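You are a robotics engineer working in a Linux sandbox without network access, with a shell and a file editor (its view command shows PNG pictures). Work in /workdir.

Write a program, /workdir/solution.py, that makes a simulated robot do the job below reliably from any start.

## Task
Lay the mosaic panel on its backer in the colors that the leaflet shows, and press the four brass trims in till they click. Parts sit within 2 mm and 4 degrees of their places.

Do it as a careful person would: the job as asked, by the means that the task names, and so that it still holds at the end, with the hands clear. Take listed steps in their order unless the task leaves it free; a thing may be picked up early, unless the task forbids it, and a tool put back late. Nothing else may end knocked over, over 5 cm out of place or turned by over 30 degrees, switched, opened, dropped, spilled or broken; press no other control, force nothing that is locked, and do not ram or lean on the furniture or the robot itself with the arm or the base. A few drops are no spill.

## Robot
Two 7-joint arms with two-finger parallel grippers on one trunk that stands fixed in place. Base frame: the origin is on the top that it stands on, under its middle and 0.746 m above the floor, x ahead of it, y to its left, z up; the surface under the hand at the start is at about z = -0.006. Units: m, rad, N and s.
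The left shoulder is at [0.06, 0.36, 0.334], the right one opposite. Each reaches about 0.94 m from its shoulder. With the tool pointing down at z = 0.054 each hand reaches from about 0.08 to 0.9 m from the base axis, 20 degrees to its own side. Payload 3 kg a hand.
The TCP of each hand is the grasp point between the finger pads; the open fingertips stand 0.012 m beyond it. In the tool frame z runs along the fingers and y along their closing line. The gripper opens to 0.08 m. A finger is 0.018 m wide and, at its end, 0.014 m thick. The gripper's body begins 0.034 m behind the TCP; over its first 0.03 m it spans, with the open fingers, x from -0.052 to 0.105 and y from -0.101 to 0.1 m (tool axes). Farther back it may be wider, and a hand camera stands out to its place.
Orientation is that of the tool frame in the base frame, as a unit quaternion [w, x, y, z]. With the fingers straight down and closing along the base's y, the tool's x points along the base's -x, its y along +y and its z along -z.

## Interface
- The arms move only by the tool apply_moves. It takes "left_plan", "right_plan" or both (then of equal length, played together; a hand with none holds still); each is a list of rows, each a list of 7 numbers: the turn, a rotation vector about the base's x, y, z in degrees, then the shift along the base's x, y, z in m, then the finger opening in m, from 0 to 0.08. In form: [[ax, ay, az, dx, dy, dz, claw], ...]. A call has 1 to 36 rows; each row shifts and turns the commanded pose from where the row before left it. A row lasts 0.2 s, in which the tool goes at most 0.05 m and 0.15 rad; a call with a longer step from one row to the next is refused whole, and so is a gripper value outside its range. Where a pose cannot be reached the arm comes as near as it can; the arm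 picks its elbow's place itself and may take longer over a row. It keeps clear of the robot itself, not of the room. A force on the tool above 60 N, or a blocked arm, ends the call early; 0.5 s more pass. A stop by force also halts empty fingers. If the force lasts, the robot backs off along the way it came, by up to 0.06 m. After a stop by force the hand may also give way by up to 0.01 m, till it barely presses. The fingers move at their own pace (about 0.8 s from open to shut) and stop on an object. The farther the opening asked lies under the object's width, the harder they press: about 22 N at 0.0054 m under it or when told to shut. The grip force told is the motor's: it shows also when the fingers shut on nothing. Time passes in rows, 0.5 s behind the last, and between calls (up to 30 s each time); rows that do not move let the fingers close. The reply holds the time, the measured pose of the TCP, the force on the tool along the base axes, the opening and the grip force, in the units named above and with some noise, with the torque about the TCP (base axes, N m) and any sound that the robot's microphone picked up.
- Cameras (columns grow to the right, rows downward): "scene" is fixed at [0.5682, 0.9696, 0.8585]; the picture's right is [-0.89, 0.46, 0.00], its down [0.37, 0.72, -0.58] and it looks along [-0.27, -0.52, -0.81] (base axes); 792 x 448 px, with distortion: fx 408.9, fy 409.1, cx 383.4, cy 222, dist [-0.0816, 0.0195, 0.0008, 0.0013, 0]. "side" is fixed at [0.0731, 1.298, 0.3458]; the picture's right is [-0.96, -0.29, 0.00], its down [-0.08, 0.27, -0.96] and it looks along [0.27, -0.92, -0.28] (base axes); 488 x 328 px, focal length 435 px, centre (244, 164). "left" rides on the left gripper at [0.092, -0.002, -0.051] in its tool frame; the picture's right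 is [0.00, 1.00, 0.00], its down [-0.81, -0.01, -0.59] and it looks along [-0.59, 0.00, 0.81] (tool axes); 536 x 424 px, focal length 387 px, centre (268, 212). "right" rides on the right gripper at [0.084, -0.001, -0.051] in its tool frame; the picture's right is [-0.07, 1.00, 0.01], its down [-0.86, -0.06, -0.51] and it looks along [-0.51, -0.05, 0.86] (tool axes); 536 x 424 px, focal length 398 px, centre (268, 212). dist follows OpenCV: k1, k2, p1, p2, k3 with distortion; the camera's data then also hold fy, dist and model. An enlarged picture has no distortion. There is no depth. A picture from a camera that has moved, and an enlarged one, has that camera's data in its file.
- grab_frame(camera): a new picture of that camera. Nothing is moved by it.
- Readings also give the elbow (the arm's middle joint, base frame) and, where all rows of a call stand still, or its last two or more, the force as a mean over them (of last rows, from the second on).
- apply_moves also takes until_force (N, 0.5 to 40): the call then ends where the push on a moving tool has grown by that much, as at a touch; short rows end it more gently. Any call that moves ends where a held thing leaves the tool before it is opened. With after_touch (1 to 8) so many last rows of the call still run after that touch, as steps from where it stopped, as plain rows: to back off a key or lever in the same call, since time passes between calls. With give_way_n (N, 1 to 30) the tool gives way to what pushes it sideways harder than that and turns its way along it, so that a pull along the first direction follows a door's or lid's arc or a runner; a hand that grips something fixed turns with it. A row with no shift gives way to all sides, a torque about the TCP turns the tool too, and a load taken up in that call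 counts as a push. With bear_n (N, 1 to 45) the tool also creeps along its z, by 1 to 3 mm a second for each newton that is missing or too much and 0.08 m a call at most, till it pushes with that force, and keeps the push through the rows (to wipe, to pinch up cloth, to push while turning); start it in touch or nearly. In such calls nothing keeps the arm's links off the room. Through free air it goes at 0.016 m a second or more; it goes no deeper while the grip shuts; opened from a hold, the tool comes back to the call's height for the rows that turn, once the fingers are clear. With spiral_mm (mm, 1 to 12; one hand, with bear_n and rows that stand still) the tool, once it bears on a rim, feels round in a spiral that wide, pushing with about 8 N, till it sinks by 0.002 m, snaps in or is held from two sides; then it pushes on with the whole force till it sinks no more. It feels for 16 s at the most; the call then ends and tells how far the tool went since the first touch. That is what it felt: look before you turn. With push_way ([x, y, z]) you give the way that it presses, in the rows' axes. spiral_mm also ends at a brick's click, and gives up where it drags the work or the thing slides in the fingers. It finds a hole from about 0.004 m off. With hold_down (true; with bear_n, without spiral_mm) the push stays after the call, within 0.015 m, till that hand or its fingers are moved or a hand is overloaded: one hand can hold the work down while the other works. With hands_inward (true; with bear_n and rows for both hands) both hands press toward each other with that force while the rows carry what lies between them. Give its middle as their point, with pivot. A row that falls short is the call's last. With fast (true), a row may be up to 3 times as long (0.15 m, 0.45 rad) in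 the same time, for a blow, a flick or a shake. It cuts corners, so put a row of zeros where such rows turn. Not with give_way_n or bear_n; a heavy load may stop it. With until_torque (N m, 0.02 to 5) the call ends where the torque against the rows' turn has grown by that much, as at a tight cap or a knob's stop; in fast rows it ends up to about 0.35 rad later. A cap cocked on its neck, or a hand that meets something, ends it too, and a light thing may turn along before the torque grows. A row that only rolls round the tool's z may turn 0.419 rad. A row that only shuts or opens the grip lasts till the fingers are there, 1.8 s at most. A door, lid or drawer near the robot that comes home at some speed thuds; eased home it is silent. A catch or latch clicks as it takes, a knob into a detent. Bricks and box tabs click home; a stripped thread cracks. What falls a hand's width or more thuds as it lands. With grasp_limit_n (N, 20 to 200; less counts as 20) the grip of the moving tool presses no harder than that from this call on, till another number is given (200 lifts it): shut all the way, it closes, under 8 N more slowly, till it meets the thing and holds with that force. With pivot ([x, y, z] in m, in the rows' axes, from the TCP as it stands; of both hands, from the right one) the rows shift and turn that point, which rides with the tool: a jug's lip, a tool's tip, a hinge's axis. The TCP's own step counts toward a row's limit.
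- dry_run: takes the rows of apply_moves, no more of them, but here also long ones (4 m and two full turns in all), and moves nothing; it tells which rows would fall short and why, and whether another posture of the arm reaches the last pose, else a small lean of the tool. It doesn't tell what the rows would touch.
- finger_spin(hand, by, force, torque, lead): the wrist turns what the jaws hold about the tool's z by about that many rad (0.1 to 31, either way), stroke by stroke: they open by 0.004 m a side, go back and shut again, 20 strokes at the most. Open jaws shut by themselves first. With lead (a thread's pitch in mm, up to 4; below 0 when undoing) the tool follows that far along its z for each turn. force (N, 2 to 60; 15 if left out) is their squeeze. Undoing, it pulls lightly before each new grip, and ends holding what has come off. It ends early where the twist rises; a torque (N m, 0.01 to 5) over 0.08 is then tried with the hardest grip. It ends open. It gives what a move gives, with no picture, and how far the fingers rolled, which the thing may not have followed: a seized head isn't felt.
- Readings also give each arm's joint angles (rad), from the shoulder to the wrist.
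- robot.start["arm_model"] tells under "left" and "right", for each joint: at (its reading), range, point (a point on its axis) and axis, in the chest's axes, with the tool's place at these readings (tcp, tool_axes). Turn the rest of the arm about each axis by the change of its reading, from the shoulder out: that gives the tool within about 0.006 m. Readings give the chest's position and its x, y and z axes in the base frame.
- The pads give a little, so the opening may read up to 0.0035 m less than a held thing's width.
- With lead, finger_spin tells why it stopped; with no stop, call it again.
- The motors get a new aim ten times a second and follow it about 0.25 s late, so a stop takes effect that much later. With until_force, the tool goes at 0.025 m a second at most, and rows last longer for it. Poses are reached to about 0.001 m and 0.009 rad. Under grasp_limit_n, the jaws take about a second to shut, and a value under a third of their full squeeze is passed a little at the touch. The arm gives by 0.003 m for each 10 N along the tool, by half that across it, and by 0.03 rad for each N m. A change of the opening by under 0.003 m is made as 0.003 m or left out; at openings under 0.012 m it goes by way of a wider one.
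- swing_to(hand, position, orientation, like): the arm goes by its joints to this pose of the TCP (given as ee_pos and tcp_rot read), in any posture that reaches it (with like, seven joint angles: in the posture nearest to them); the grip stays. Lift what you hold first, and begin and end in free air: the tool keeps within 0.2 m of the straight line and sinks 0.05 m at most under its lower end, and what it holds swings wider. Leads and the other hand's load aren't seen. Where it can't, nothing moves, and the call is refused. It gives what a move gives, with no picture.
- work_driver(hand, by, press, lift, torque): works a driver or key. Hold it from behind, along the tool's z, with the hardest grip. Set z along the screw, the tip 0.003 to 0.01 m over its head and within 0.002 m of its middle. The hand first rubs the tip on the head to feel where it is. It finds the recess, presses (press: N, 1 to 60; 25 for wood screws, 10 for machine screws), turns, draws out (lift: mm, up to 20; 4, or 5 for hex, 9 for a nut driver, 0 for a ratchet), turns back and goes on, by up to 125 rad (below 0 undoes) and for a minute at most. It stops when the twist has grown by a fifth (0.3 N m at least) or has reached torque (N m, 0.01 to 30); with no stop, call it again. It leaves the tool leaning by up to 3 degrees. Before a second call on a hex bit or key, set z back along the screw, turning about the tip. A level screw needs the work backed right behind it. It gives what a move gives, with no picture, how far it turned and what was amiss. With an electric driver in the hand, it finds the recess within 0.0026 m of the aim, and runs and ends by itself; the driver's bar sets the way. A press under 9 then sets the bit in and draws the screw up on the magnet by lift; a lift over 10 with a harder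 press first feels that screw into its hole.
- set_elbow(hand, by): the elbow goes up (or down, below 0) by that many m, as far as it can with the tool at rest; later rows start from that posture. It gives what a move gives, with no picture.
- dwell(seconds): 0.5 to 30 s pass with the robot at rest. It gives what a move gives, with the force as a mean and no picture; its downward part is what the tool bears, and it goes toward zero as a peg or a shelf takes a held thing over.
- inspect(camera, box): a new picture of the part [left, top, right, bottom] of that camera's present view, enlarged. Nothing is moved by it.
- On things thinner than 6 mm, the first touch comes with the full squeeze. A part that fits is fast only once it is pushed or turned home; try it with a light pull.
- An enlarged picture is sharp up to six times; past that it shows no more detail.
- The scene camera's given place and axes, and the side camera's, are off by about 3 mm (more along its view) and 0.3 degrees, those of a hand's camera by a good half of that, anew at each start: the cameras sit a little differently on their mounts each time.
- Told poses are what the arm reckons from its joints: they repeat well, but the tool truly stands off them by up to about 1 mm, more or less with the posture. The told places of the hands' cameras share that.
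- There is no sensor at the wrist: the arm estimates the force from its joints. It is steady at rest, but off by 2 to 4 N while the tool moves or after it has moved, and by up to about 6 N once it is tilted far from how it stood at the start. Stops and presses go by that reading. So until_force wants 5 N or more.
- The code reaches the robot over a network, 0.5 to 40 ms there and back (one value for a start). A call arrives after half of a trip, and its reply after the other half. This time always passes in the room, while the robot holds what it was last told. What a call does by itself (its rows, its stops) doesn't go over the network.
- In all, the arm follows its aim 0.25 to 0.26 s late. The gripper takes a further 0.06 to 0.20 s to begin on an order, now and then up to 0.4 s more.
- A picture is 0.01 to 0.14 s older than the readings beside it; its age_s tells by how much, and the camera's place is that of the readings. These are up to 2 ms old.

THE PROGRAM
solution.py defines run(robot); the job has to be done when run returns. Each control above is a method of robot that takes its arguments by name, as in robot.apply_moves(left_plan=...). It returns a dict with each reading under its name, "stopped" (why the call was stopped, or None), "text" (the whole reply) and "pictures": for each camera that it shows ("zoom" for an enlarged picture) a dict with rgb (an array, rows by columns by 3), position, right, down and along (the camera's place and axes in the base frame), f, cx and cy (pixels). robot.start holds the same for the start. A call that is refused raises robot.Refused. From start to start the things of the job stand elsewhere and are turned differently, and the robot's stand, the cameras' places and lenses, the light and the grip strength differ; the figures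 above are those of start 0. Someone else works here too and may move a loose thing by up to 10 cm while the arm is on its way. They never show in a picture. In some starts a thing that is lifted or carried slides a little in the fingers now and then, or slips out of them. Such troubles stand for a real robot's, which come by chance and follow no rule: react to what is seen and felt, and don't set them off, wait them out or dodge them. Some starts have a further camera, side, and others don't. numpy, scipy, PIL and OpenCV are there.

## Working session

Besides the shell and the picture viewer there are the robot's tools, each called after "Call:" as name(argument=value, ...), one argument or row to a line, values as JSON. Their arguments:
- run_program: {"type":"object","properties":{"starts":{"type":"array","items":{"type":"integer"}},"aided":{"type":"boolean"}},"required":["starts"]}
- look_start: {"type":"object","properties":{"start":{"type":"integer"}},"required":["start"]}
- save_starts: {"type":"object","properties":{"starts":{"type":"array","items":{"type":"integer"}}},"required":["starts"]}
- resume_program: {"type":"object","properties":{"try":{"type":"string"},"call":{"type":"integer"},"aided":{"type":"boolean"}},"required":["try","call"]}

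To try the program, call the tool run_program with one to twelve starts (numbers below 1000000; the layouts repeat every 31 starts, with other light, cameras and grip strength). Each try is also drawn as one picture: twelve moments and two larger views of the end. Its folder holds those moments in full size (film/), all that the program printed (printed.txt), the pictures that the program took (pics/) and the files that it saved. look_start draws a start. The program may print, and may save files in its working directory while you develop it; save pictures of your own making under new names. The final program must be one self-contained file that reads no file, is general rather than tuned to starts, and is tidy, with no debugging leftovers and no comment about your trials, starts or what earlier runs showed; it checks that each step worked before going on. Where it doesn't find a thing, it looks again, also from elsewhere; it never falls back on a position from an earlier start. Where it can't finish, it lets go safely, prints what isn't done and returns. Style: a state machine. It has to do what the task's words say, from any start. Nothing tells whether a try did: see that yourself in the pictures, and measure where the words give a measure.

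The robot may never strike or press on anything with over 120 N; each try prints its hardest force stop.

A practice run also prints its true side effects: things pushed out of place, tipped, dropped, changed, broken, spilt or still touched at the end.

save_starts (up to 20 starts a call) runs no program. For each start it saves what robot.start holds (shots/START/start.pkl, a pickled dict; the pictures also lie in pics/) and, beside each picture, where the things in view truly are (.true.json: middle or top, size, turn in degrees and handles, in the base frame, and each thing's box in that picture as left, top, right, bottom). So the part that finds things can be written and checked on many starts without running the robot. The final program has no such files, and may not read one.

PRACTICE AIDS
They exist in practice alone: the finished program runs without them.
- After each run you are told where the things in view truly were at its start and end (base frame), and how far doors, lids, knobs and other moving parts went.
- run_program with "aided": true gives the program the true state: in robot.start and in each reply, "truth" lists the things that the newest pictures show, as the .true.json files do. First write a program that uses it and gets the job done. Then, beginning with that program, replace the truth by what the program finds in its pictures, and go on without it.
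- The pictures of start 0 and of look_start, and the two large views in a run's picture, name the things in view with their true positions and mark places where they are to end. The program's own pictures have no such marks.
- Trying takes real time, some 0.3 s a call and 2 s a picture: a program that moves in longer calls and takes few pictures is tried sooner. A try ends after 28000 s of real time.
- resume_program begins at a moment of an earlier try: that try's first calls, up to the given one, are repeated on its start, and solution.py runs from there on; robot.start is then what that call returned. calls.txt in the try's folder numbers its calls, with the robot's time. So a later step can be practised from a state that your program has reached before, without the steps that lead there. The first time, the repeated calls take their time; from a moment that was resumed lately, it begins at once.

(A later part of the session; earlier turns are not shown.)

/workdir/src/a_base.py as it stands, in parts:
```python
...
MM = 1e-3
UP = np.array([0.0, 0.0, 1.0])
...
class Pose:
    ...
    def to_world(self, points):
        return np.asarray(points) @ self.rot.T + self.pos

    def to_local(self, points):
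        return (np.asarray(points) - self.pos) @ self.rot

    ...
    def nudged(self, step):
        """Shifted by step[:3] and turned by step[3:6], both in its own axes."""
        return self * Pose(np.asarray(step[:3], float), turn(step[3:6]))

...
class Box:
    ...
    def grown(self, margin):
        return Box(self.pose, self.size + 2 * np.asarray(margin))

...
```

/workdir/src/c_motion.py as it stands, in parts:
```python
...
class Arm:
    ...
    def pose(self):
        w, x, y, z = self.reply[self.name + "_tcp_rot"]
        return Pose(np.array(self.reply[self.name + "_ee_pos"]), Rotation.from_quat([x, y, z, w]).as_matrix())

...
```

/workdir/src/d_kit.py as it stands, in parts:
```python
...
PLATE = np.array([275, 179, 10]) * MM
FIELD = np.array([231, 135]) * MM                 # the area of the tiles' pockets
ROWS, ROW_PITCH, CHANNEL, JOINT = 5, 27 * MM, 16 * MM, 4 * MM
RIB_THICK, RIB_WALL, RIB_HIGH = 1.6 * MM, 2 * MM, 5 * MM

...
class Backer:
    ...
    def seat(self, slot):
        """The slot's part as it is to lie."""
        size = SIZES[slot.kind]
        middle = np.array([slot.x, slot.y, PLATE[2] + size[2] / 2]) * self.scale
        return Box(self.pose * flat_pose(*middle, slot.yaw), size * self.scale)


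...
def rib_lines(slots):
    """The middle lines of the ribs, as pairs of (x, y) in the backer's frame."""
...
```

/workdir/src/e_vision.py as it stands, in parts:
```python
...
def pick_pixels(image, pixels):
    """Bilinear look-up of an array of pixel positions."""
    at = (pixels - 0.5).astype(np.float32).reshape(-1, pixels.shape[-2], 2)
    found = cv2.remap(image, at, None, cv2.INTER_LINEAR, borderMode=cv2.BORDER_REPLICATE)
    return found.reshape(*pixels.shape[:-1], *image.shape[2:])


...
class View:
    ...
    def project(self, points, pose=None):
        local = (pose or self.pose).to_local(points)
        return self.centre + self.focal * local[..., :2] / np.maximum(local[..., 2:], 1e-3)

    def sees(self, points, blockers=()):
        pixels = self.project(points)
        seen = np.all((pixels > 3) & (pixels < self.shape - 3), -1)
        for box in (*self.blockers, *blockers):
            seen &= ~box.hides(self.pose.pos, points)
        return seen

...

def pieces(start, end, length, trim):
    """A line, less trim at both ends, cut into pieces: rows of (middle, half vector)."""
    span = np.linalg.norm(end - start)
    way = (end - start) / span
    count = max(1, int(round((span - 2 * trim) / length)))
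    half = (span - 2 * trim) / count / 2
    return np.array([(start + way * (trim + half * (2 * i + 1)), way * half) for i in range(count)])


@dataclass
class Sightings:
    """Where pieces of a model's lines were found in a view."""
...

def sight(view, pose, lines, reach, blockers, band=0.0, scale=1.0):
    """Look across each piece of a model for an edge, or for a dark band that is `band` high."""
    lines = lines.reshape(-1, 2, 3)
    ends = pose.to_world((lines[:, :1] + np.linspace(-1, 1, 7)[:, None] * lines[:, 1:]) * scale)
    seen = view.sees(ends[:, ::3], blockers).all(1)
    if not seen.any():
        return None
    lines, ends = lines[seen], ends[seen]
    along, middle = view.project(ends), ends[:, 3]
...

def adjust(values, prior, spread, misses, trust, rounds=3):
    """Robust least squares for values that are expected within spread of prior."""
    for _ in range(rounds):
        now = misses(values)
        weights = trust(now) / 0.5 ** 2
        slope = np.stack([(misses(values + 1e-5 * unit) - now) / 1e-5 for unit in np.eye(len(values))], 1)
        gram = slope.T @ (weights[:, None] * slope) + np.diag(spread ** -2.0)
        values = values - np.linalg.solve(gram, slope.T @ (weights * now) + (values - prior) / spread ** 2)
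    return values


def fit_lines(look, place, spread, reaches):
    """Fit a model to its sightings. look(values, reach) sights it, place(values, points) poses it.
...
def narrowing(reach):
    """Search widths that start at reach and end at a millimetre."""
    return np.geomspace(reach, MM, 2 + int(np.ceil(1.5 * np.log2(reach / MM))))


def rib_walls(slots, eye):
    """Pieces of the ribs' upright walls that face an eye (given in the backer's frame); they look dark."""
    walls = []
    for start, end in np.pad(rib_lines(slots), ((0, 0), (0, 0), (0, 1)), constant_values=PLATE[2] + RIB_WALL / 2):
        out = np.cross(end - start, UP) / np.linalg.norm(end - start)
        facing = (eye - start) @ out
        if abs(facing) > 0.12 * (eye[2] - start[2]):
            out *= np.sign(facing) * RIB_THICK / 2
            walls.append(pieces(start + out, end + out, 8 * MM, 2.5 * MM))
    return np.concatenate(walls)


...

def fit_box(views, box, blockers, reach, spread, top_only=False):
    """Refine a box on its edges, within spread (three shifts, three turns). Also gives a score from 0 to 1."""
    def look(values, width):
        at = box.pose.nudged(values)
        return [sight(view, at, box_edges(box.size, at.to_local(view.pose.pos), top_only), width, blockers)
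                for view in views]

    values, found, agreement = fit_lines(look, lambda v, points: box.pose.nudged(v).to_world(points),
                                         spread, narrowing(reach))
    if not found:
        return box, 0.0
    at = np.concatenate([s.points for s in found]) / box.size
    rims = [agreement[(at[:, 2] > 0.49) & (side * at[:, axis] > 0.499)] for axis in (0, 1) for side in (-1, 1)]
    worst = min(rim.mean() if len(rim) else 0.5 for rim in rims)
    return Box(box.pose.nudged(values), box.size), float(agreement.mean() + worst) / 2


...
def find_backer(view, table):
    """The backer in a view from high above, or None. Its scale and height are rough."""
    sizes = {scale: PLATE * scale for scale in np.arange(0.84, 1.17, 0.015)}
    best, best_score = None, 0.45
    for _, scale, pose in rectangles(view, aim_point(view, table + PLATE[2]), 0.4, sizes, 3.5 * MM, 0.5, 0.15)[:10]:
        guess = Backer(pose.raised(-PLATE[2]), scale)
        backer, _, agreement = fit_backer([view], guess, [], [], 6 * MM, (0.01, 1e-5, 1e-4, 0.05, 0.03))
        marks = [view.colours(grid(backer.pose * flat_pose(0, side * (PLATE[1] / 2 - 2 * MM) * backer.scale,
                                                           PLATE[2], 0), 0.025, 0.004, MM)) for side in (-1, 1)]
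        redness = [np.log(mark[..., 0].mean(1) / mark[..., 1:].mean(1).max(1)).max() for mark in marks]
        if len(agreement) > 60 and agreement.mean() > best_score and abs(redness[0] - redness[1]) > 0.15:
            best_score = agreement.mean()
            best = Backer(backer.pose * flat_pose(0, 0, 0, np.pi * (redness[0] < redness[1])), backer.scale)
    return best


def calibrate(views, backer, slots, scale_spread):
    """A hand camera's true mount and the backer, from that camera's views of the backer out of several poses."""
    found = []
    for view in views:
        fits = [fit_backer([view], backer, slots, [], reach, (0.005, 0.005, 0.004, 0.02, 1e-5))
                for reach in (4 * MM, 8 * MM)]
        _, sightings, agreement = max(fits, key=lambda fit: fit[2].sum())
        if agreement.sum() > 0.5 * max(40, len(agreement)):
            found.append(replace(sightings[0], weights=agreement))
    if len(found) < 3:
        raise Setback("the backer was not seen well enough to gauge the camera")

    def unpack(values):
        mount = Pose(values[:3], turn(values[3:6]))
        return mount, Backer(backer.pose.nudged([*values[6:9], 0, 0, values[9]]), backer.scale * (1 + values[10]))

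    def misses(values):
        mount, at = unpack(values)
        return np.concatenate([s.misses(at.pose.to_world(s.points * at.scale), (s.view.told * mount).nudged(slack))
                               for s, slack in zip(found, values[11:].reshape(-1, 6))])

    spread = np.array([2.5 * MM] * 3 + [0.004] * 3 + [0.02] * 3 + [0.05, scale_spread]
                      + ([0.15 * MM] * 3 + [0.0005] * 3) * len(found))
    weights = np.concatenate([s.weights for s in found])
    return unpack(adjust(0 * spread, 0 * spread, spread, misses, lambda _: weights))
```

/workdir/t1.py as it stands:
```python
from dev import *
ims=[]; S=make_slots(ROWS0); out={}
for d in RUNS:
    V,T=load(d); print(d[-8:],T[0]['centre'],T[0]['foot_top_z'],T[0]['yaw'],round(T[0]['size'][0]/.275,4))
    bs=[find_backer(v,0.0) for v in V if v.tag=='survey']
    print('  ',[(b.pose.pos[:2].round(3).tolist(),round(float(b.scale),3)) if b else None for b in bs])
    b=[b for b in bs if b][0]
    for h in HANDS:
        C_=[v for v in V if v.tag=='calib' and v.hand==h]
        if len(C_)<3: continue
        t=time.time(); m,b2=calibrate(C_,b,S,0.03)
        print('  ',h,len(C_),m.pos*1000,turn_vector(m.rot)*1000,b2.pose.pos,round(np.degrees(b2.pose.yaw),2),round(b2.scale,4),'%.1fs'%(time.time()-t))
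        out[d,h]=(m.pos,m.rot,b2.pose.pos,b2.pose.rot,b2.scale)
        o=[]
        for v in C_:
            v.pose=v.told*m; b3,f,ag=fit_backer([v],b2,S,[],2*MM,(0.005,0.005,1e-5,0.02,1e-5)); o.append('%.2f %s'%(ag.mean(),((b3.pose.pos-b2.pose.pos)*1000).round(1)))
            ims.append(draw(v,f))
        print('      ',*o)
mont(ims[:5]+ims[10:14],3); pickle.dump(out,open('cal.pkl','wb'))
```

View /workdir/m1.png

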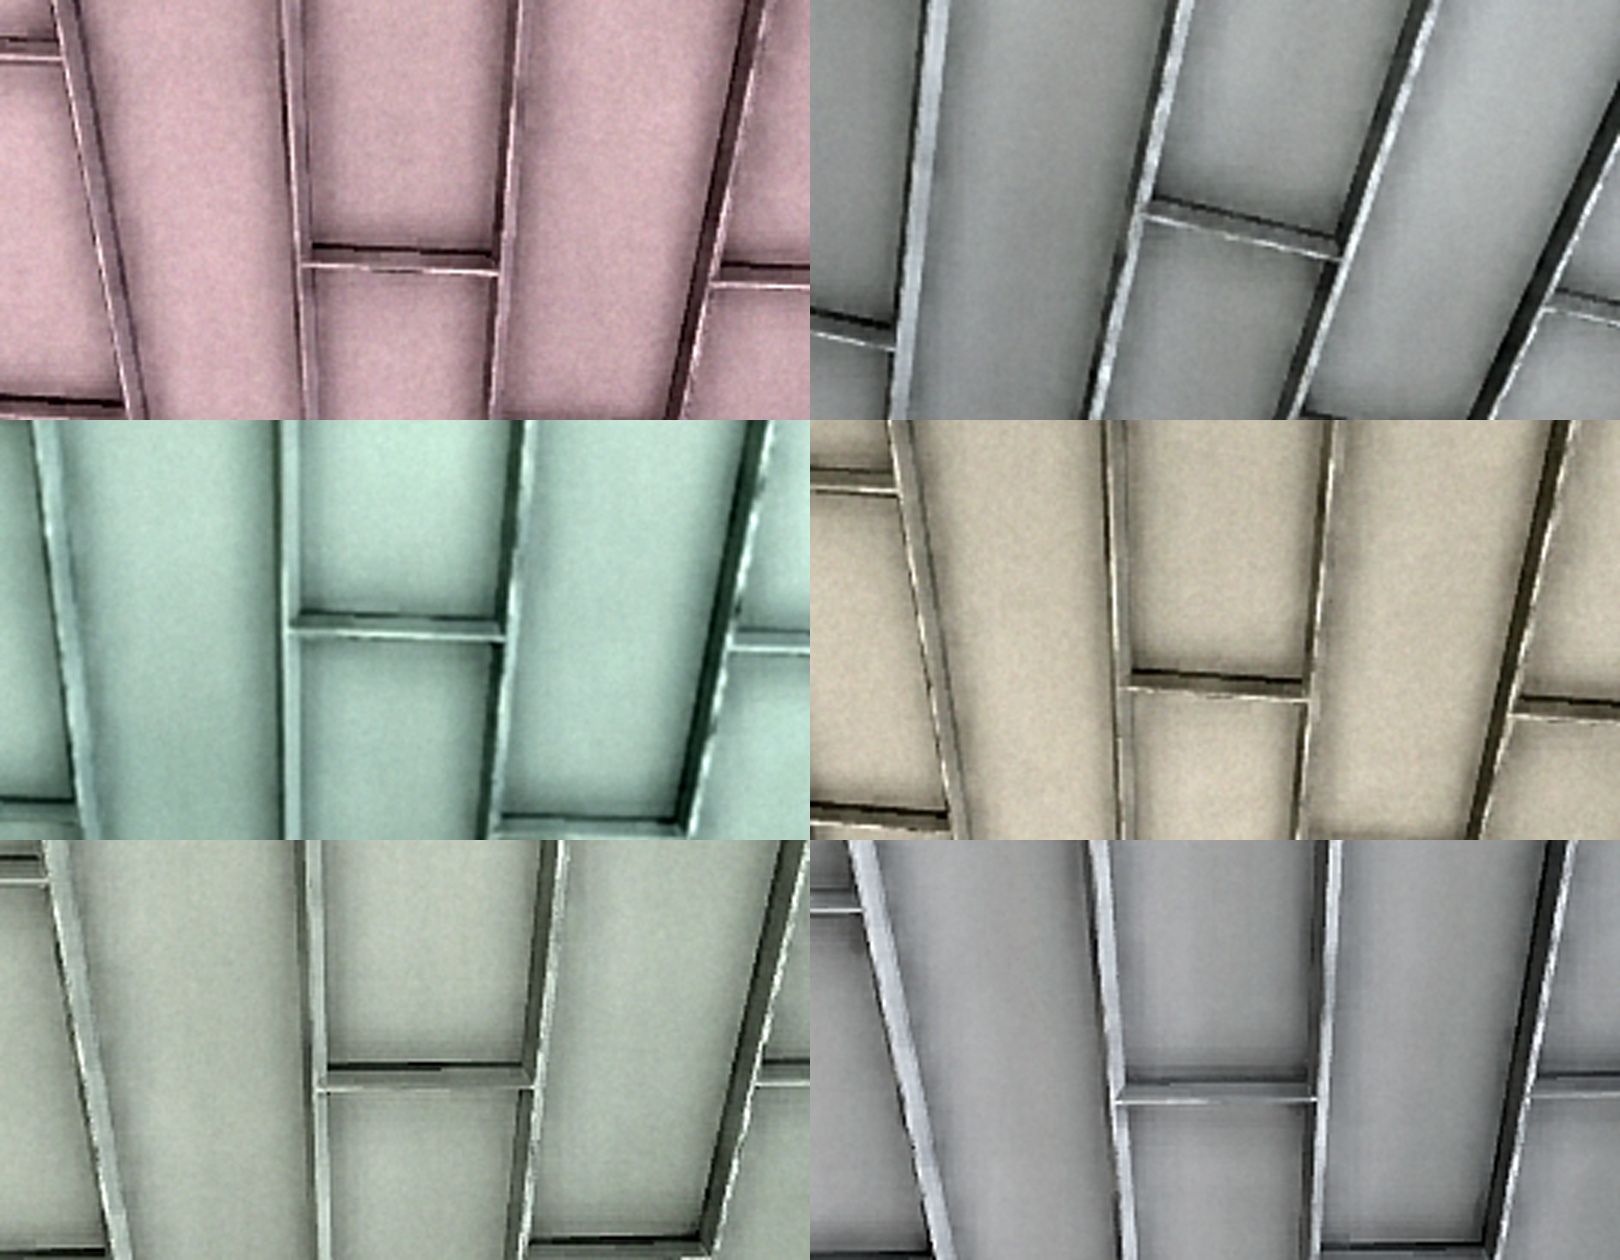

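```bash
cd /workdir; python3 - <<'E'
s=open('src/e_vision.py').read()
def swap(s,a,b,new):
    i=s.index(a); j=s.index(b,i) if b else len(s); return s[:i]+new+s[j:]
s=swap(s,'def pieces(','@dataclass\nclass Sightings','''def pieces(start, end, length, trim, beside=((0, 0, 0),)):
    """A line, less trim at both ends, cut into pieces.

    Each is a row of its middle, its half vector and the offsets of four edges that run along it.
    """
    span = np.linalg.norm(end - start)
    way = (end - start) / span
    count = max(1, int(round((span - 2 * trim) / length)))
    half = (span - 2 * trim) / count / 2
    rows = np.tile(np.vstack([start, way * half, np.resize(beside, (4, 3))]), (count, 1, 1))
    rows[:, 0] += way * (trim + half * (2 * np.arange(count)[:, None] + 1))
    return rows


''')
s=swap(s,'def sight(','def adjust(','''def sight(view, pose, lines, reach, blockers, scale=1.0):
    """Look across each piece of a model for its pattern of edges, whichever of their sides is the lighter."""
    ends = pose.to_world((lines[:, :1] + np.linspace(-1, 1, 7)[:, None] * lines[:, 1:2]) * scale)
    beside = pose.to_world((lines[:, :1] + lines[:, 2:]) * scale)
    seen = view.sees(np.concatenate([ends[:, ::6], beside], 1), blockers).all(1)
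    if not seen.any():
        return None
    lines, ends = lines[seen], ends[seen]
    along = view.project(ends)
    normals = (along[:, -1] - along[:, 0])[:, ::-1] * [1, -1]
    normals /= np.linalg.norm(normals, axis=1, keepdims=True) + 1e-9
    shifts = np.sum((view.project(beside[seen]) - along[:, 3:4]) * normals[:, None], 2)
    reach = np.clip(reach * view.focal / view.pose.to_local(ends[:, 3])[:, 2], 1.5, 30)

    span = np.ceil(reach.max() + np.abs(shifts).max()) + 4
    across = np.arange(-span - 0.75, span + 0.8, 0.5)[:, None] * normals[:, None, None]
    profile = pick_pixels(view.log, along[:, :, None] + across).mean(1)
    contrast = np.linalg.norm(profile[:, 3:] - profile[:, :-3], axis=2)
    offsets = np.arange(-np.ceil(reach.max()) - 1, np.ceil(reach.max()) + 1.1, 0.5)
    row = np.arange(len(lines))
    where = np.broadcast_arrays(row[:, None, None], 2 * (shifts[..., None] + offsets + span))
    response = ndimage.map_coordinates(contrast / (contrast + 0.3), where, order=1).mean(1)

    inner = response[:, 1:-1]
    peaks = (inner >= response[:, :-2]) & (inner > response[:, 2:]) & (np.abs(offsets[1:-1]) <= reach[:, None])
    best = np.argmax(peaks * inner * np.exp(-0.3 * (offsets[1:-1] / reach[:, None]) ** 2), 1) + 1
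    before, peak, after = response[row, best - 1], response[row, best], response[row, best + 1]
    found = offsets[best] + 0.25 * np.clip((after - before) / (2 * peak - before - after + 1e-9), -1, 1)
    weights = peaks.any(1) * peak ** 2 / (peak ** 2 + 0.13 ** 2)
    return Sightings(view, lines[:, 0], normals, along[:, 3] + found[:, None] * normals, weights, reach)


''')
s=swap(s,'def rib_walls(','def fit_box(','''def backer_edges(slots, eye, with_ribs):
    """Pieces of the backer's outline, and of its ribs, as an eye (given in the backer's frame) sees them."""
    edges = []
    for axis, side in itertools.product((0, 1), (-1, 1)):
        out, way = side * np.eye(3)[axis], np.eye(3)[1 - axis] * PLATE / 2
        rim = out * (PLATE / 2 - BEVEL) + (PLATE[2] - BEVEL) * UP
        crest = out * (FIELD[axis] / 2 + CHANNEL + RIB_CREST / 2) + (PLATE[2] + RIB_HIGH) * UP
        slant, crest_slant = ((eye - at) @ out / (eye - at)[2] for at in (rim, crest))
        foot = out * PLATE / 2 - rim if slant > 0.15 else 0 * UP
        at = crest if crest_slant < slant else rim
        edges.append(pieces(at - way, at + way, 5 * MM, 8 * MM, (0 * UP, foot)))
    for start, end in np.pad(rib_lines(slots), ((0, 0), (0, 0), (0, 1)), constant_values=PLATE[2] + RIB_HIGH):
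        out = np.cross(end - start, UP) / np.linalg.norm(end - start)
        slant = (eye - start) @ out / (eye - start)[2]
        if with_ribs and abs(slant) > 0.2:
            out *= np.sign(slant) / 2
            foot = out * RIB_THICK - RIB_HIGH * UP
            edges.append(pieces(start, end, 9 * MM, 2.5 * MM,
                                (foot, foot + RIB_WALL * UP, out * RIB_CREST, -out * RIB_CREST)))
    return np.concatenate(edges)


def fit_backer(views, backer, slots, blockers, reach, spread):
    """Refine the backer on its edges, within spread (shift, height, tilt, yaw, scale).

    Also gives the sightings and their agreement.
    """
    shift, height, tilt, yaw, scale = spread

    def moved(values):
        return Backer(backer.pose.nudged(values), backer.scale * (1 + values[6]))

    def look(values, width):
        at = moved(values)
        laid = [at.seat(slot).grown((MM, MM, 0)) for slot in slots if slot.filled]
        return [sight(view, at.pose, backer_edges(slots, at.pose.to_local(view.pose.pos) / at.scale, width < 4.1 * MM),
                      width, [*blockers, *laid], at.scale) for view in views]

    def place(values, points):
        at = moved(values)
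        return at.pose.to_world(points * at.scale)

    values, found, agreement = fit_lines(look, place, [shift, shift, height, tilt, tilt, yaw, scale], narrowing(reach))
    return moved(values), found, agreement


def box_edges(size, eye, top_only):
    """Pieces of the upper edges of a box, with the lower ones that an eye (given in the box's frame) can see."""
    edges = []
    for axis, side in itertools.product((0, 1), (-1, 1)):
        out, way = side * np.eye(3)[axis], np.eye(3)[1 - axis] * size / 2
        rim = (out + UP) * size / 2
        shows_side = not top_only and (eye - rim) @ out > 0.15 * (eye - rim)[2]
        edges.append(pieces(rim - way, rim + way, max(4 * MM, size[1 - axis] / 9), 1.8 * MM,
                            (0 * UP, -size * UP * shows_side)))
    return np.concatenate(edges)


''')
s=s.replace('for reach in (4 * MM, 8 * MM)]','for reach in (5 * MM, 10 * MM)]').replace('agreement.sum() > 0.5 * max(40','agreement.sum() > 0.3 * max(40').replace('None, 0.45','None, 0.3')
open('src/e_vision.py','w').write(s)
s=open('src/d_kit.py').read()
s=s.replace('RIB_THICK, RIB_WALL, RIB_HIGH = 1.6 * MM, 2 * MM, 5 * MM','RIB_THICK, RIB_CREST, RIB_WALL, RIB_HIGH, BEVEL = 1.8 * MM, 0.6 * MM, 2 * MM, 5 * MM, 0.25 * MM')
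open('src/d_kit.py','w').write(s)
E
python3 t1.py
```

```text
7_start7 [0.37, -0.079, 0.006] [-0.003, 0.014] -89.0 1.0618
   [([0.399, 0.195], 0.915), ([0.365, -0.076], 1.062), ([0.366, -0.076], 1.063), ([0.368, -0.08], 1.06), None]
   left 5 [-2.1589  4.6853 -2.1399] [-3.1001  4.2673  3.7085] [0.4032 0.2036 0.0007] 90.73 0.9501 0.2s
       nan [0. 0. 0.] nan [0. 0. 0.] 0.55 [ 0.9  0.8 -1.6] 0.42 [ 0.5  1.1 -0.8] 0.45 [ 0.3 -0.5  1.3]
   right 5 [-1.8755  3.6505 -6.2654] [ 3.5211  6.8709 -0.4508] [0.3999 0.2014 0.0001] 90.97 0.9433 0.2s
       nan [0. 0. 0.] nan [0. 0. 0.] 0.48 [ 1.4  1.3 -2.3] 0.44 [ 0.8  2.  -1.2] 0.47 [ 0.3 -0.6  1.5]
8_start0 [0.407, 0.365, 0.002] [-0.006, 0.009] -104.0 0.9236
   [None, None, ([0.405, 0.367], 0.924), ([0.405, 0.367], 0.926), ([0.398, 0.09], 0.98), ([0.298, -0.254], 0.971)]
   left 5 [2.4506 2.5085 0.6573] [-0.217  -6.3268 -3.4214] [ 0.4067  0.3653 -0.0035] -104.11 0.9317 0.5s
       0.80 [0.2 0.8 0.4] 0.67 [-0.   0.1  0.3] 0.68 [ 0.9 -0.4 -0.7] 0.65 [-0.  -0.1 -0.5] 0.61 [-0.2 -0.3 -0.3]
_start10 [0.348, -0.124, 0.006] [-0.002, 0.014] -94.0 0.9782
   [([0.35, 0.312], 1.122), ([0.345, -0.124], 0.993), ([0.344, -0.121], 0.99), ([0.348, -0.125], 0.973), ([0.419, -0.411], 1.053)]/workdir/t1.py:16: RuntimeWarning: Mean of empty slice.
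  v.pose=v.told*m; b3,f,ag=fit_backer([v],b2,S,[],2*MM,(0.005,0.005,1e-5,0.02,1e-5)); o.append('%.2f %s'%(ag.mean(),((b3.pose.pos-b2.pose.pos)*1000).round(1)))
numpy/_core/_methods.py:144: RuntimeWarning: invalid value encountered in scalar divide
  ret = ret.dtype.type(ret / rcount)
Traceback (most recent call last):
  File "/workdir/t1.py", line 11, in <module>
    t=time.time(); m,b2=calibrate(C_,b,S,0.03)
                        ~~~~~~~~~^^^^^^^^^^^^^
  File "<string>", line 806, in calibrate
dev.Setback: the backer was not seen well enough to gauge the camera
```

```bash
cd /workdir && ls && wc -l src/*.py && cat src/a_base.py src/b_kin.py src/c_motion.py
```

```text
cal.pkl
dev.py
dims.py
dims2.py
ex1.py
ex2.py
ex3.py
ex4.py
ex5.py
lib0.py
m1.png
m2.png
mont.py
ov.py
ov0.png
ov1.png
ov2.png
ov2.py
ov3.png
pics
runs
shots
showd.py
solution.py
src
start0
t1.py
t2.py
  125 src/a_base.py
  112 src/b_kin.py
  185 src/c_motion.py
   87 src/d_kit.py
  313 src/e_vision.py
  822 total
"""Lays the mosaic panel as its leaflet shows it and presses the four brass trims home.

The file has five parts: geometry, arm kinematics, vision, planning, and the
state machine (class Job) that does the work. Units are m, rad, N and s.
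"""
import itertools
from dataclasses import dataclass, replace

import cv2
import numpy as np
from scipy import ndimage
from scipy.optimize import linear_sum_assignment
from scipy.spatial.transform import Rotation

MM = 1e-3
UP = np.array([0.0, 0.0, 1.0])
HANDS = ("left", "right")


# --------------------------------------------------------------------------
# Geometry
# --------------------------------------------------------------------------

def turn(vector):
    """Rotation matrix of a rotation vector."""
    return cv2.Rodrigues(np.asarray(vector, float))[0]


def turn_z(angle):
    c, s = np.cos(angle), np.sin(angle)
    return np.array([[c, -s, 0.0], [s, c, 0.0], [0.0, 0.0, 1.0]])


def turn_vector(rot):
    return Rotation.from_matrix(rot).as_rotvec()


def wrap(angle, period=2 * np.pi):
    return (angle + period / 2) % period - period / 2


@dataclass(frozen=True, eq=False)
class Pose:
    pos: np.ndarray
    rot: np.ndarray

    def __mul__(self, other):
        return Pose(self.pos + self.rot @ other.pos, self.rot @ other.rot)

    def inverse(self):
        return Pose(-self.rot.T @ self.pos, self.rot.T)

    def to_world(self, points):
        return np.asarray(points) @ self.rot.T + self.pos

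    def to_local(self, points):
        return (np.asarray(points) - self.pos) @ self.rot

    def shifted(self, by):
        return Pose(self.pos + by, self.rot)

    def raised(self, by):
        return self.shifted(by * UP)

    def nudged(self, step):
        """Shifted by step[:3] and turned by step[3:6], both in its own axes."""
        return self * Pose(np.asarray(step[:3], float), turn(step[3:6]))

    @property
    def yaw(self):
        return float(np.arctan2(self.rot[1, 0], self.rot[0, 0]))

    @property
    def tilt(self):
        return float(np.arccos(min(1.0, abs(self.rot[2, 2]))))


def flat_pose(x, y, z, yaw):
    return Pose(np.array([x, y, z], float), turn_z(yaw))


def tool_pose(pos, yaw, lean=0.0):
    """Fingers down, the camera's side facing yaw; lean tips the wrist toward that side."""
    return Pose(np.asarray(pos, float), turn_z(yaw) @ turn([0, lean, 0]) @ np.diag([1.0, -1.0, -1.0]))


def between(a, b, share):
    return Pose(a.pos + share * (b.pos - a.pos), turn(share * turn_vector(b.rot @ a.rot.T)) @ a.rot)


CORNERS = np.array(list(itertools.product((-0.5, 0.5), repeat=3)))


@dataclass(frozen=True, eq=False)
class Box:
    """A cuboid about its middle: x is its length, y its width, z its height."""
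    pose: Pose
    size: np.ndarray

    def corners(self):
        return self.pose.to_world(CORNERS * self.size)

    def grown(self, margin):
        return Box(self.pose, self.size + 2 * np.asarray(margin))

    @property
    def top(self):
        return float(self.corners()[:, 2].max())

    def gap(self, other):
        """Clearance between the two boxes seen from above (below 0: they overlap)."""
        yaws = np.array([self.pose.yaw, other.pose.yaw])
        axes = np.stack([np.r_[np.cos(yaws), -np.sin(yaws)], np.r_[np.sin(yaws), np.cos(yaws)]])
        a, b = self.corners()[:, :2] @ axes, other.corners()[:, :2] @ axes
        return float(np.maximum(a.min(0) - b.max(0), b.min(0) - a.max(0)).max())

    def hides(self, eye, points):
        """Which of the points lie in or behind the box as seen from the eye."""
        start = self.pose.to_local(eye)
        way = self.pose.to_local(points) - start + 1e-12
        t1, t2 = (-self.size / 2 - start) / way, (self.size / 2 - start) / way
        enter, leave = np.minimum(t1, t2).max(-1), np.maximum(t1, t2).min(-1)
        return (enter < leave) & (enter < 1) & (leave > 0)


# --------------------------------------------------------------------------
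# The arms
# --------------------------------------------------------------------------

TIP = 0.012                       # the fingertips stand this far beyond the TCP
FINGER_WIDE, FINGER_THICK = 0.018, 0.014
FULL_OPEN = 0.08

# The hand as balls (x, y, z, radius) in the tool frame: body, camera, side box, wrist.
HAND_BALLS = np.array(
    [[x, y, z, 0.006] for x in (-0.024, 0.024) for y in np.linspace(-0.097, 0.097, 7) for z in (-0.04, -0.1, -0.15)]
    + [[0.098, 0, -0.063, 0.024], [0.06, 0, -0.08, 0.015], [-0.038, 0, -0.06, 0.024]]
    + [[0, 0, z, 0.052] for z in (-0.15, -0.2, -0.245)])


def finger_boxes(tool, opening):
    """The pads and the shanks of both fingers."""
    parts = (((FINGER_THICK / 2, 0.003), (FINGER_WIDE, FINGER_THICK, 0.018)),
             ((0.017, -0.02), (0.022, 0.022, 0.03)))
    return [Box(tool * Pose(np.array([0, side * (opening / 2 + y), z]), np.eye(3)), np.array(size))
            for (y, z), size in parts for side in (-1, 1)]


class ArmModel:
    """Kinematics and bulk of one arm; all methods work on batches of joint angles."""

    def __init__(self, model, chest):
        self.reference = np.array(model["at"])
        self.low, self.high = np.array(model["range"]).T
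        self.points = chest.to_world(model["point"])
        axes = np.array(model["axis"]) @ chest.rot.T
        self.axes = axes / np.linalg.norm(axes, axis=1, keepdims=True)
        tool_rot = Rotation.from_matrix(np.array(model["tool_axes"]).T).as_matrix()
        self.tool = chest * Pose(np.array(model["tcp"]), tool_rot)
        self.shoulder = self.points[0]
        self.sense = np.sign(self.axes[0, 2])
        self.cross = np.cross(np.eye(3), self.axes[:, None, :])

    def forward(self, q):
        """Joint points, joint axes, tool position and tool rotation."""
        q = np.atleast_2d(q) - self.reference
        rot, shift = np.tile(np.eye(3), (len(q), 1, 1)), np.zeros((len(q), 3))
        points, axes = [], []
        for j, k in enumerate(self.cross):
            points.append(rot @ self.points[j] + shift)
            axes.append(rot @ self.axes[j])
            angle = q[:, j, None, None]
            rot = rot @ (np.eye(3) + np.sin(angle) * k + (1 - np.cos(angle)) * (k @ k))
            shift = points[-1] - rot @ self.points[j]
        return np.stack(points, 1), np.stack(axes, 1), rot @ self.tool.pos + shift, rot @ self.tool.rot

    def pose_at(self, q):
        _, _, pos, rot = self.forward(q)
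        return Pose(pos[0], rot[0])

    def solve(self, pos, rot, q, rounds=25, margin=0.04):
        """Joint angles near q that put the tool at pos and rot, and whether they do."""
        q = np.array(np.atleast_2d(q), float)
        for _ in range(rounds):
            points, axes, at, facing = self.forward(q)
            error = np.c_[pos - at, 0.3 * turn_vector(rot @ facing.transpose(0, 2, 1))]
            reached = np.abs(error).max(1) < 2e-4
            if reached.all():
                break
            jac = np.concatenate([np.cross(axes, at[:, None] - points), 0.3 * axes], 2)
            for _ in range(2):
                gram = jac.transpose(0, 2, 1) @ jac + 1e-4 * np.eye(6)
                step = (jac @ np.linalg.solve(gram, error[..., None]))[..., 0]
                stuck = ((q <= self.low + margin) & (step < 0)) | ((q >= self.high - margin) & (step > 0))
                jac[stuck] = 0
            step *= 0.4 / np.maximum(0.4, np.abs(step).max(1, keepdims=True))
            q = np.clip(q + step, self.low + margin, self.high - margin)
        return q, reached

    def postures(self, pose):
        """The postures that reach a pose, from elbow up to elbow swung out."""
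        bearing = self.sense * np.arctan2(*(pose.pos - self.shoulder)[1::-1])
        roll = bearing - self.sense * (pose.yaw - np.pi)
        middle = (self.low[6] + self.high[6]) / 2
        seeds = [[bearing - 0.8 * s, 0.3 - 0.7 * abs(s), s, 2.2 + 0.4 * abs(s), 0.8 * s, 0.6,
                  middle + wrap(roll - 0.6 * s - middle)] for s in (0, -0.6, 0.6, -1.3, 1.3)]
        q, reached = self.solve(pose.pos, pose.rot, seeds)
        return q[reached]

    def strain(self, q):
        """How awkward postures are: twisted, stretched out or near the ends of the joints."""
        q = np.atleast_2d(q)
        slack = np.minimum(q - self.low, self.high - q)
        return (0.4 * (q[:, 2] ** 2 + q[:, 4] ** 2) + (np.clip(1 - slack / 0.25, 0, 1) ** 2).sum(1)
                + 2 * np.clip(1.2 - q[:, 3], 0, None))

    def balls(self, q):
        """Centres and radii of balls that cover the arm; those of the hand come last."""
        p, a, pos, rot = self.forward(q)
        forearm = p[:, 4] + a[:, 4] * np.sum((p[:, 3] - p[:, 4]) * a[:, 4], 1, keepdims=True) * 0.8
        links = ((p[:, 0] - 0.072 * a[:, 1], p[:, 0] + 0.072 * a[:, 1], 3, 0.064),
                 (p[:, 0], p[:, 2], 5, 0.064),
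                 (p[:, 3] - 0.058 * a[:, 3], p[:, 3] + 0.058 * a[:, 3], 3, 0.06),
                 (forearm, p[:, 4], 6, 0.06),
                 (p[:, 4] - 0.075 * a[:, 5], p[:, 4] + 0.075 * a[:, 5], 2, 0.055))
        centres = [np.linspace(start, end, n, axis=1) for start, end, n, _ in links]
        hand = pos[:, None] + HAND_BALLS[:, :3] @ rot.transpose(0, 2, 1)
        radii = np.concatenate([[r] * n for _, _, n, r in links] + [HAND_BALLS[:, 3]])
        return np.concatenate(centres + [hand], 1), radii

    def foot_balls(self):
        """Balls (x, y, z, radius) that cover the arm's fixed foot and column."""
        foot = np.array([[0, 0, 0.02, 0.08], [-0.06, 0, 0.02, 0.098], [0, 0, 0.07, 0.072], [0, 0, 0.12, 0.064],
                         [0, 0, 0.17, 0.062], [0, 0, 0.22, 0.07], [0, 0, 0.28, 0.085]])
        return foot + [*self.shoulder[:2], 0, 0]


# The camera mast between the arms, as balls (x, y, z, radius).
MAST_BALLS = np.array([[0, 0, 0.03, 0.056], [0.042, 0, 0.095, 0.04], [-0.07, 0, 0.1, 0.05]]
                      + [[-0.1 * z, 0, z, 0.022] for z in np.arange(0.13, 0.9, 0.05)])
STAND_TOP, STAND_SLOPE, STAND_RECESS = 0.28, 0.45, 0.032    # outline that covers a leaflet stand, front or back
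PARKED = np.array([-1.3, -0.2, 0.0, 2.0, 0.0, 1.34, -1.3])


class Setback(Exception):
    """A step did not work out; the state machine looks again and tries anew."""


class Room:
    """What the arms must keep clear of: the table, the stands behind the work, the robot."""

    def __init__(self):
        self.table = 0.0
        self.foot_y, self.foot_x = np.array([0.0]), np.array([0.40])

    def foot(self, y):
        """How far ahead the stands begin."""
        return np.interp(y, self.foot_y, self.foot_x)

    def clearance(self, model, q, other, other_q):
        """Room to spare for each posture in q, with the other arm in posture other_q."""
        centres, radii = model.balls(q)
        x, y, z = centres[..., 0], centres[..., 1], centres[..., 2] - self.table
        ahead = self.foot(y) + np.minimum(STAND_SLOPE * z, STAND_RECESS) - x
        spare = (np.minimum(np.maximum(ahead, z - STAND_TOP), z - 0.022) - radii).min(1)
        other_centres, other_radii = other.balls(other_q)
        fixed = np.vstack([np.c_[other_centres[0], other_radii], other.foot_balls(), MAST_BALLS])
        for balls, first in ((fixed, 0), (model.foot_balls(), 11)):
            mine = centres[:, first:]
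            squared = (mine ** 2).sum(2)[..., None] - 2 * mine @ balls[:, :3].T + (balls[:, :3] ** 2).sum(1)
            gaps = np.sqrt(np.abs(squared)) - radii[first:, None] - balls[:, 3]
            spare = np.minimum(spare, gaps.min((1, 2)) - 0.012)
        gaps = np.linalg.norm(centres[:, 17:, None] - centres[:, None, :6], axis=3) - radii[17:, None] - radii[:6]
        return np.minimum(spare, gaps.min((1, 2)) - 0.012)


class Arm:
    """Moves one arm and keeps its newest readings."""

    def __init__(self, robot, name, room):
        start = robot.start
        chest = Pose(np.array(start["chest position"]), np.array(start["chest axes"]).T)
        self.robot, self.name, self.room = robot, name, room
        self.model = ArmModel(start["arm_model"][name], chest)
        self.other = None
        self.reply = start
        self.opening = FULL_OPEN
        self.mount = Pose(np.zeros(3), np.eye(3))     # the camera's true pose in its told one

    @property
    def pose(self):
        w, x, y, z = self.reply[self.name + "_tcp_rot"]
        return Pose(np.array(self.reply[self.name + "_ee_pos"]), Rotation.from_quat([x, y, z, w]).as_matrix())

    @property
    def joints(self):
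        return np.array(self.reply[self.name + "_joint angles"])

    @property
    def width(self):
        return self.reply[self.name + "_gripper_width"]

    @property
    def force(self):
        return np.array(self.reply.get(self.name + "_mean force", self.reply[self.name + "_ft_force"]))

    def clearance(self, q, other_q=PARKED):
        return self.room.clearance(self.model, q, self.other.model, other_q)

    def route(self, poses):
        """The best postures for a run of nearby poses and their strain, or None."""
        q = self.model.postures(poses[0])
        if not len(q):
            return None
        run, strain = [], np.zeros(len(q))
        for pose in poses:
            q, reached = self.model.solve(pose.pos, pose.rot, q)
            strain = np.where(reached & (self.clearance(q) > 0), np.maximum(strain, self.model.strain(q)), np.inf)
            if np.isinf(strain).all():
                return None
            run.append(q)
        best = int(np.argmin(strain))
        return [q[best] for q in run], float(strain[best])

    # Straight moves

    def play(self, rows, **options):
        rows = [[float(v) for v in row] for row in rows]
        for first in range(0, len(rows), 36):
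            self.reply = self.robot.apply_moves(**{self.name + "_plan": rows[first:first + 36]}, **options)
            if self.reply["stopped"]:
                break
        return self.reply["stopped"]

    def rows(self, shift=(0, 0, 0), turning=(0, 0, 0), speed=0.15, rest=0):
        count = max(1, int(np.ceil(max(np.linalg.norm(shift) / (0.2 * speed), np.linalg.norm(turning) / 0.1))))
        step = [*np.degrees(turning) / count, *np.divide(shift, count), self.opening]
        return [step] * count + [[0, 0, 0, 0, 0, 0, self.opening]] * rest

    def glide(self, goal, speed=0.15, rest=0):
        """Go straight to a pose through free air."""
        now = self.pose
        stopped = self.play(self.rows(goal.pos - now.pos, turn_vector(goal.rot @ now.rot.T), speed, rest))
        if stopped:
            raise Setback(stopped)
        if np.linalg.norm(self.pose.pos - goal.pos) > 8 * MM:
            raise Setback("the arm fell short")

    def rise(self, by, speed=0.15):
        return self.play(self.rows(by * UP, speed=speed))

    def set_fingers(self, opening):
        self.opening = float(np.clip(opening, 0, FULL_OPEN))
        self.play(self.rows())

    # Moves by the joints

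    def passable(self, start, goal, other_q, floor):
        """Whether the direct swing between two postures is free and keeps the tool over floor, fingers down."""
        q = np.linspace(start, goal, 3 + int(np.abs(goal - start).max() / 0.04))
        _, _, pos, rot = self.model.forward(q)
        if pos[:, 2].min() < min(floor, pos[0, 2], pos[-1, 2]) - 4 * MM or rot[:, 2, 2].max() > -0.6:
            return False
        spare = self.clearance(q, other_q)
        wanted = np.minimum(np.linspace(0, 1, len(q)) * np.linspace(1, 0, len(q)) * 0.03, 0.004)
        return bool(np.all(spare > min(0, spare[0] - MM) + wanted) and spare[-1] > 0)

    def way_to(self, goal, other_q, floor):
        """Postures that lead to goal by free swings, or None."""
        start = self.joints
        if self.passable(start, goal, other_q, floor):
            return [goal]

        def detour(q, height, back):
            at = self.model.pose_at(q)
            x, y, z = at.pos
            via = tool_pose([x + back * (0.34 - x), y, max(z, floor + height)], at.yaw)
            return self.model.solve(via.pos, via.rot, q)[0][0]

        for height, back in itertools.product((0.01, 0.06, 0.15, 0.3), (0.0, 0.5, 1.0)):
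            for shares in ((0.5,), (0.25, 0.5, 0.75), (0.0, 1.0), (0.0, 0.25, 0.5, 0.75, 1.0)):
                way = [start] + [detour(start + s * (goal - start), height, back) for s in shares] + [goal]
                if all(self.passable(a, b, other_q, floor) for a, b in itertools.pairwise(way)):
                    return way[1:]
        return None

    def swing(self, goal):
        """Swing straight in the joints, in legs short enough for swing_to."""
        start = self.joints
        pos = self.model.forward(np.linspace(start, goal, 9))[2]
        if np.linalg.norm(pos - np.linspace(pos[0], pos[-1], 9), axis=1).max() > 0.12:
            self.swing((start + goal) / 2)
            self.swing(goal)
            return
        pose = self.model.pose_at(goal)
        x, y, z, w = Rotation.from_matrix(pose.rot).as_quat().tolist()
        try:
            self.reply = self.robot.swing_to(hand=self.name, position=pose.pos.tolist(),
                                             orientation=[w, x, y, z], like=goal.tolist())
        except self.robot.Refused as why:
            raise Setback(f"swing refused: {why}") from None
        if self.reply["stopped"]:
            raise Setback(self.reply["stopped"])

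    def travel(self, goal):
        """Go to a posture, passing over everything on the table."""
        way = self.way_to(goal, self.other.joints, self.room.table + 0.062)
        if way is None:
            raise Setback("no free way for the arm")
        for q in way:
            self.swing(q)

    def park(self):
        if np.abs(self.joints - PARKED).max() > 0.2:
            self.travel(PARKED)

    def go(self, goal):
        """Travel with the other arm out of the way."""
        self.other.park()
        self.travel(goal)
```

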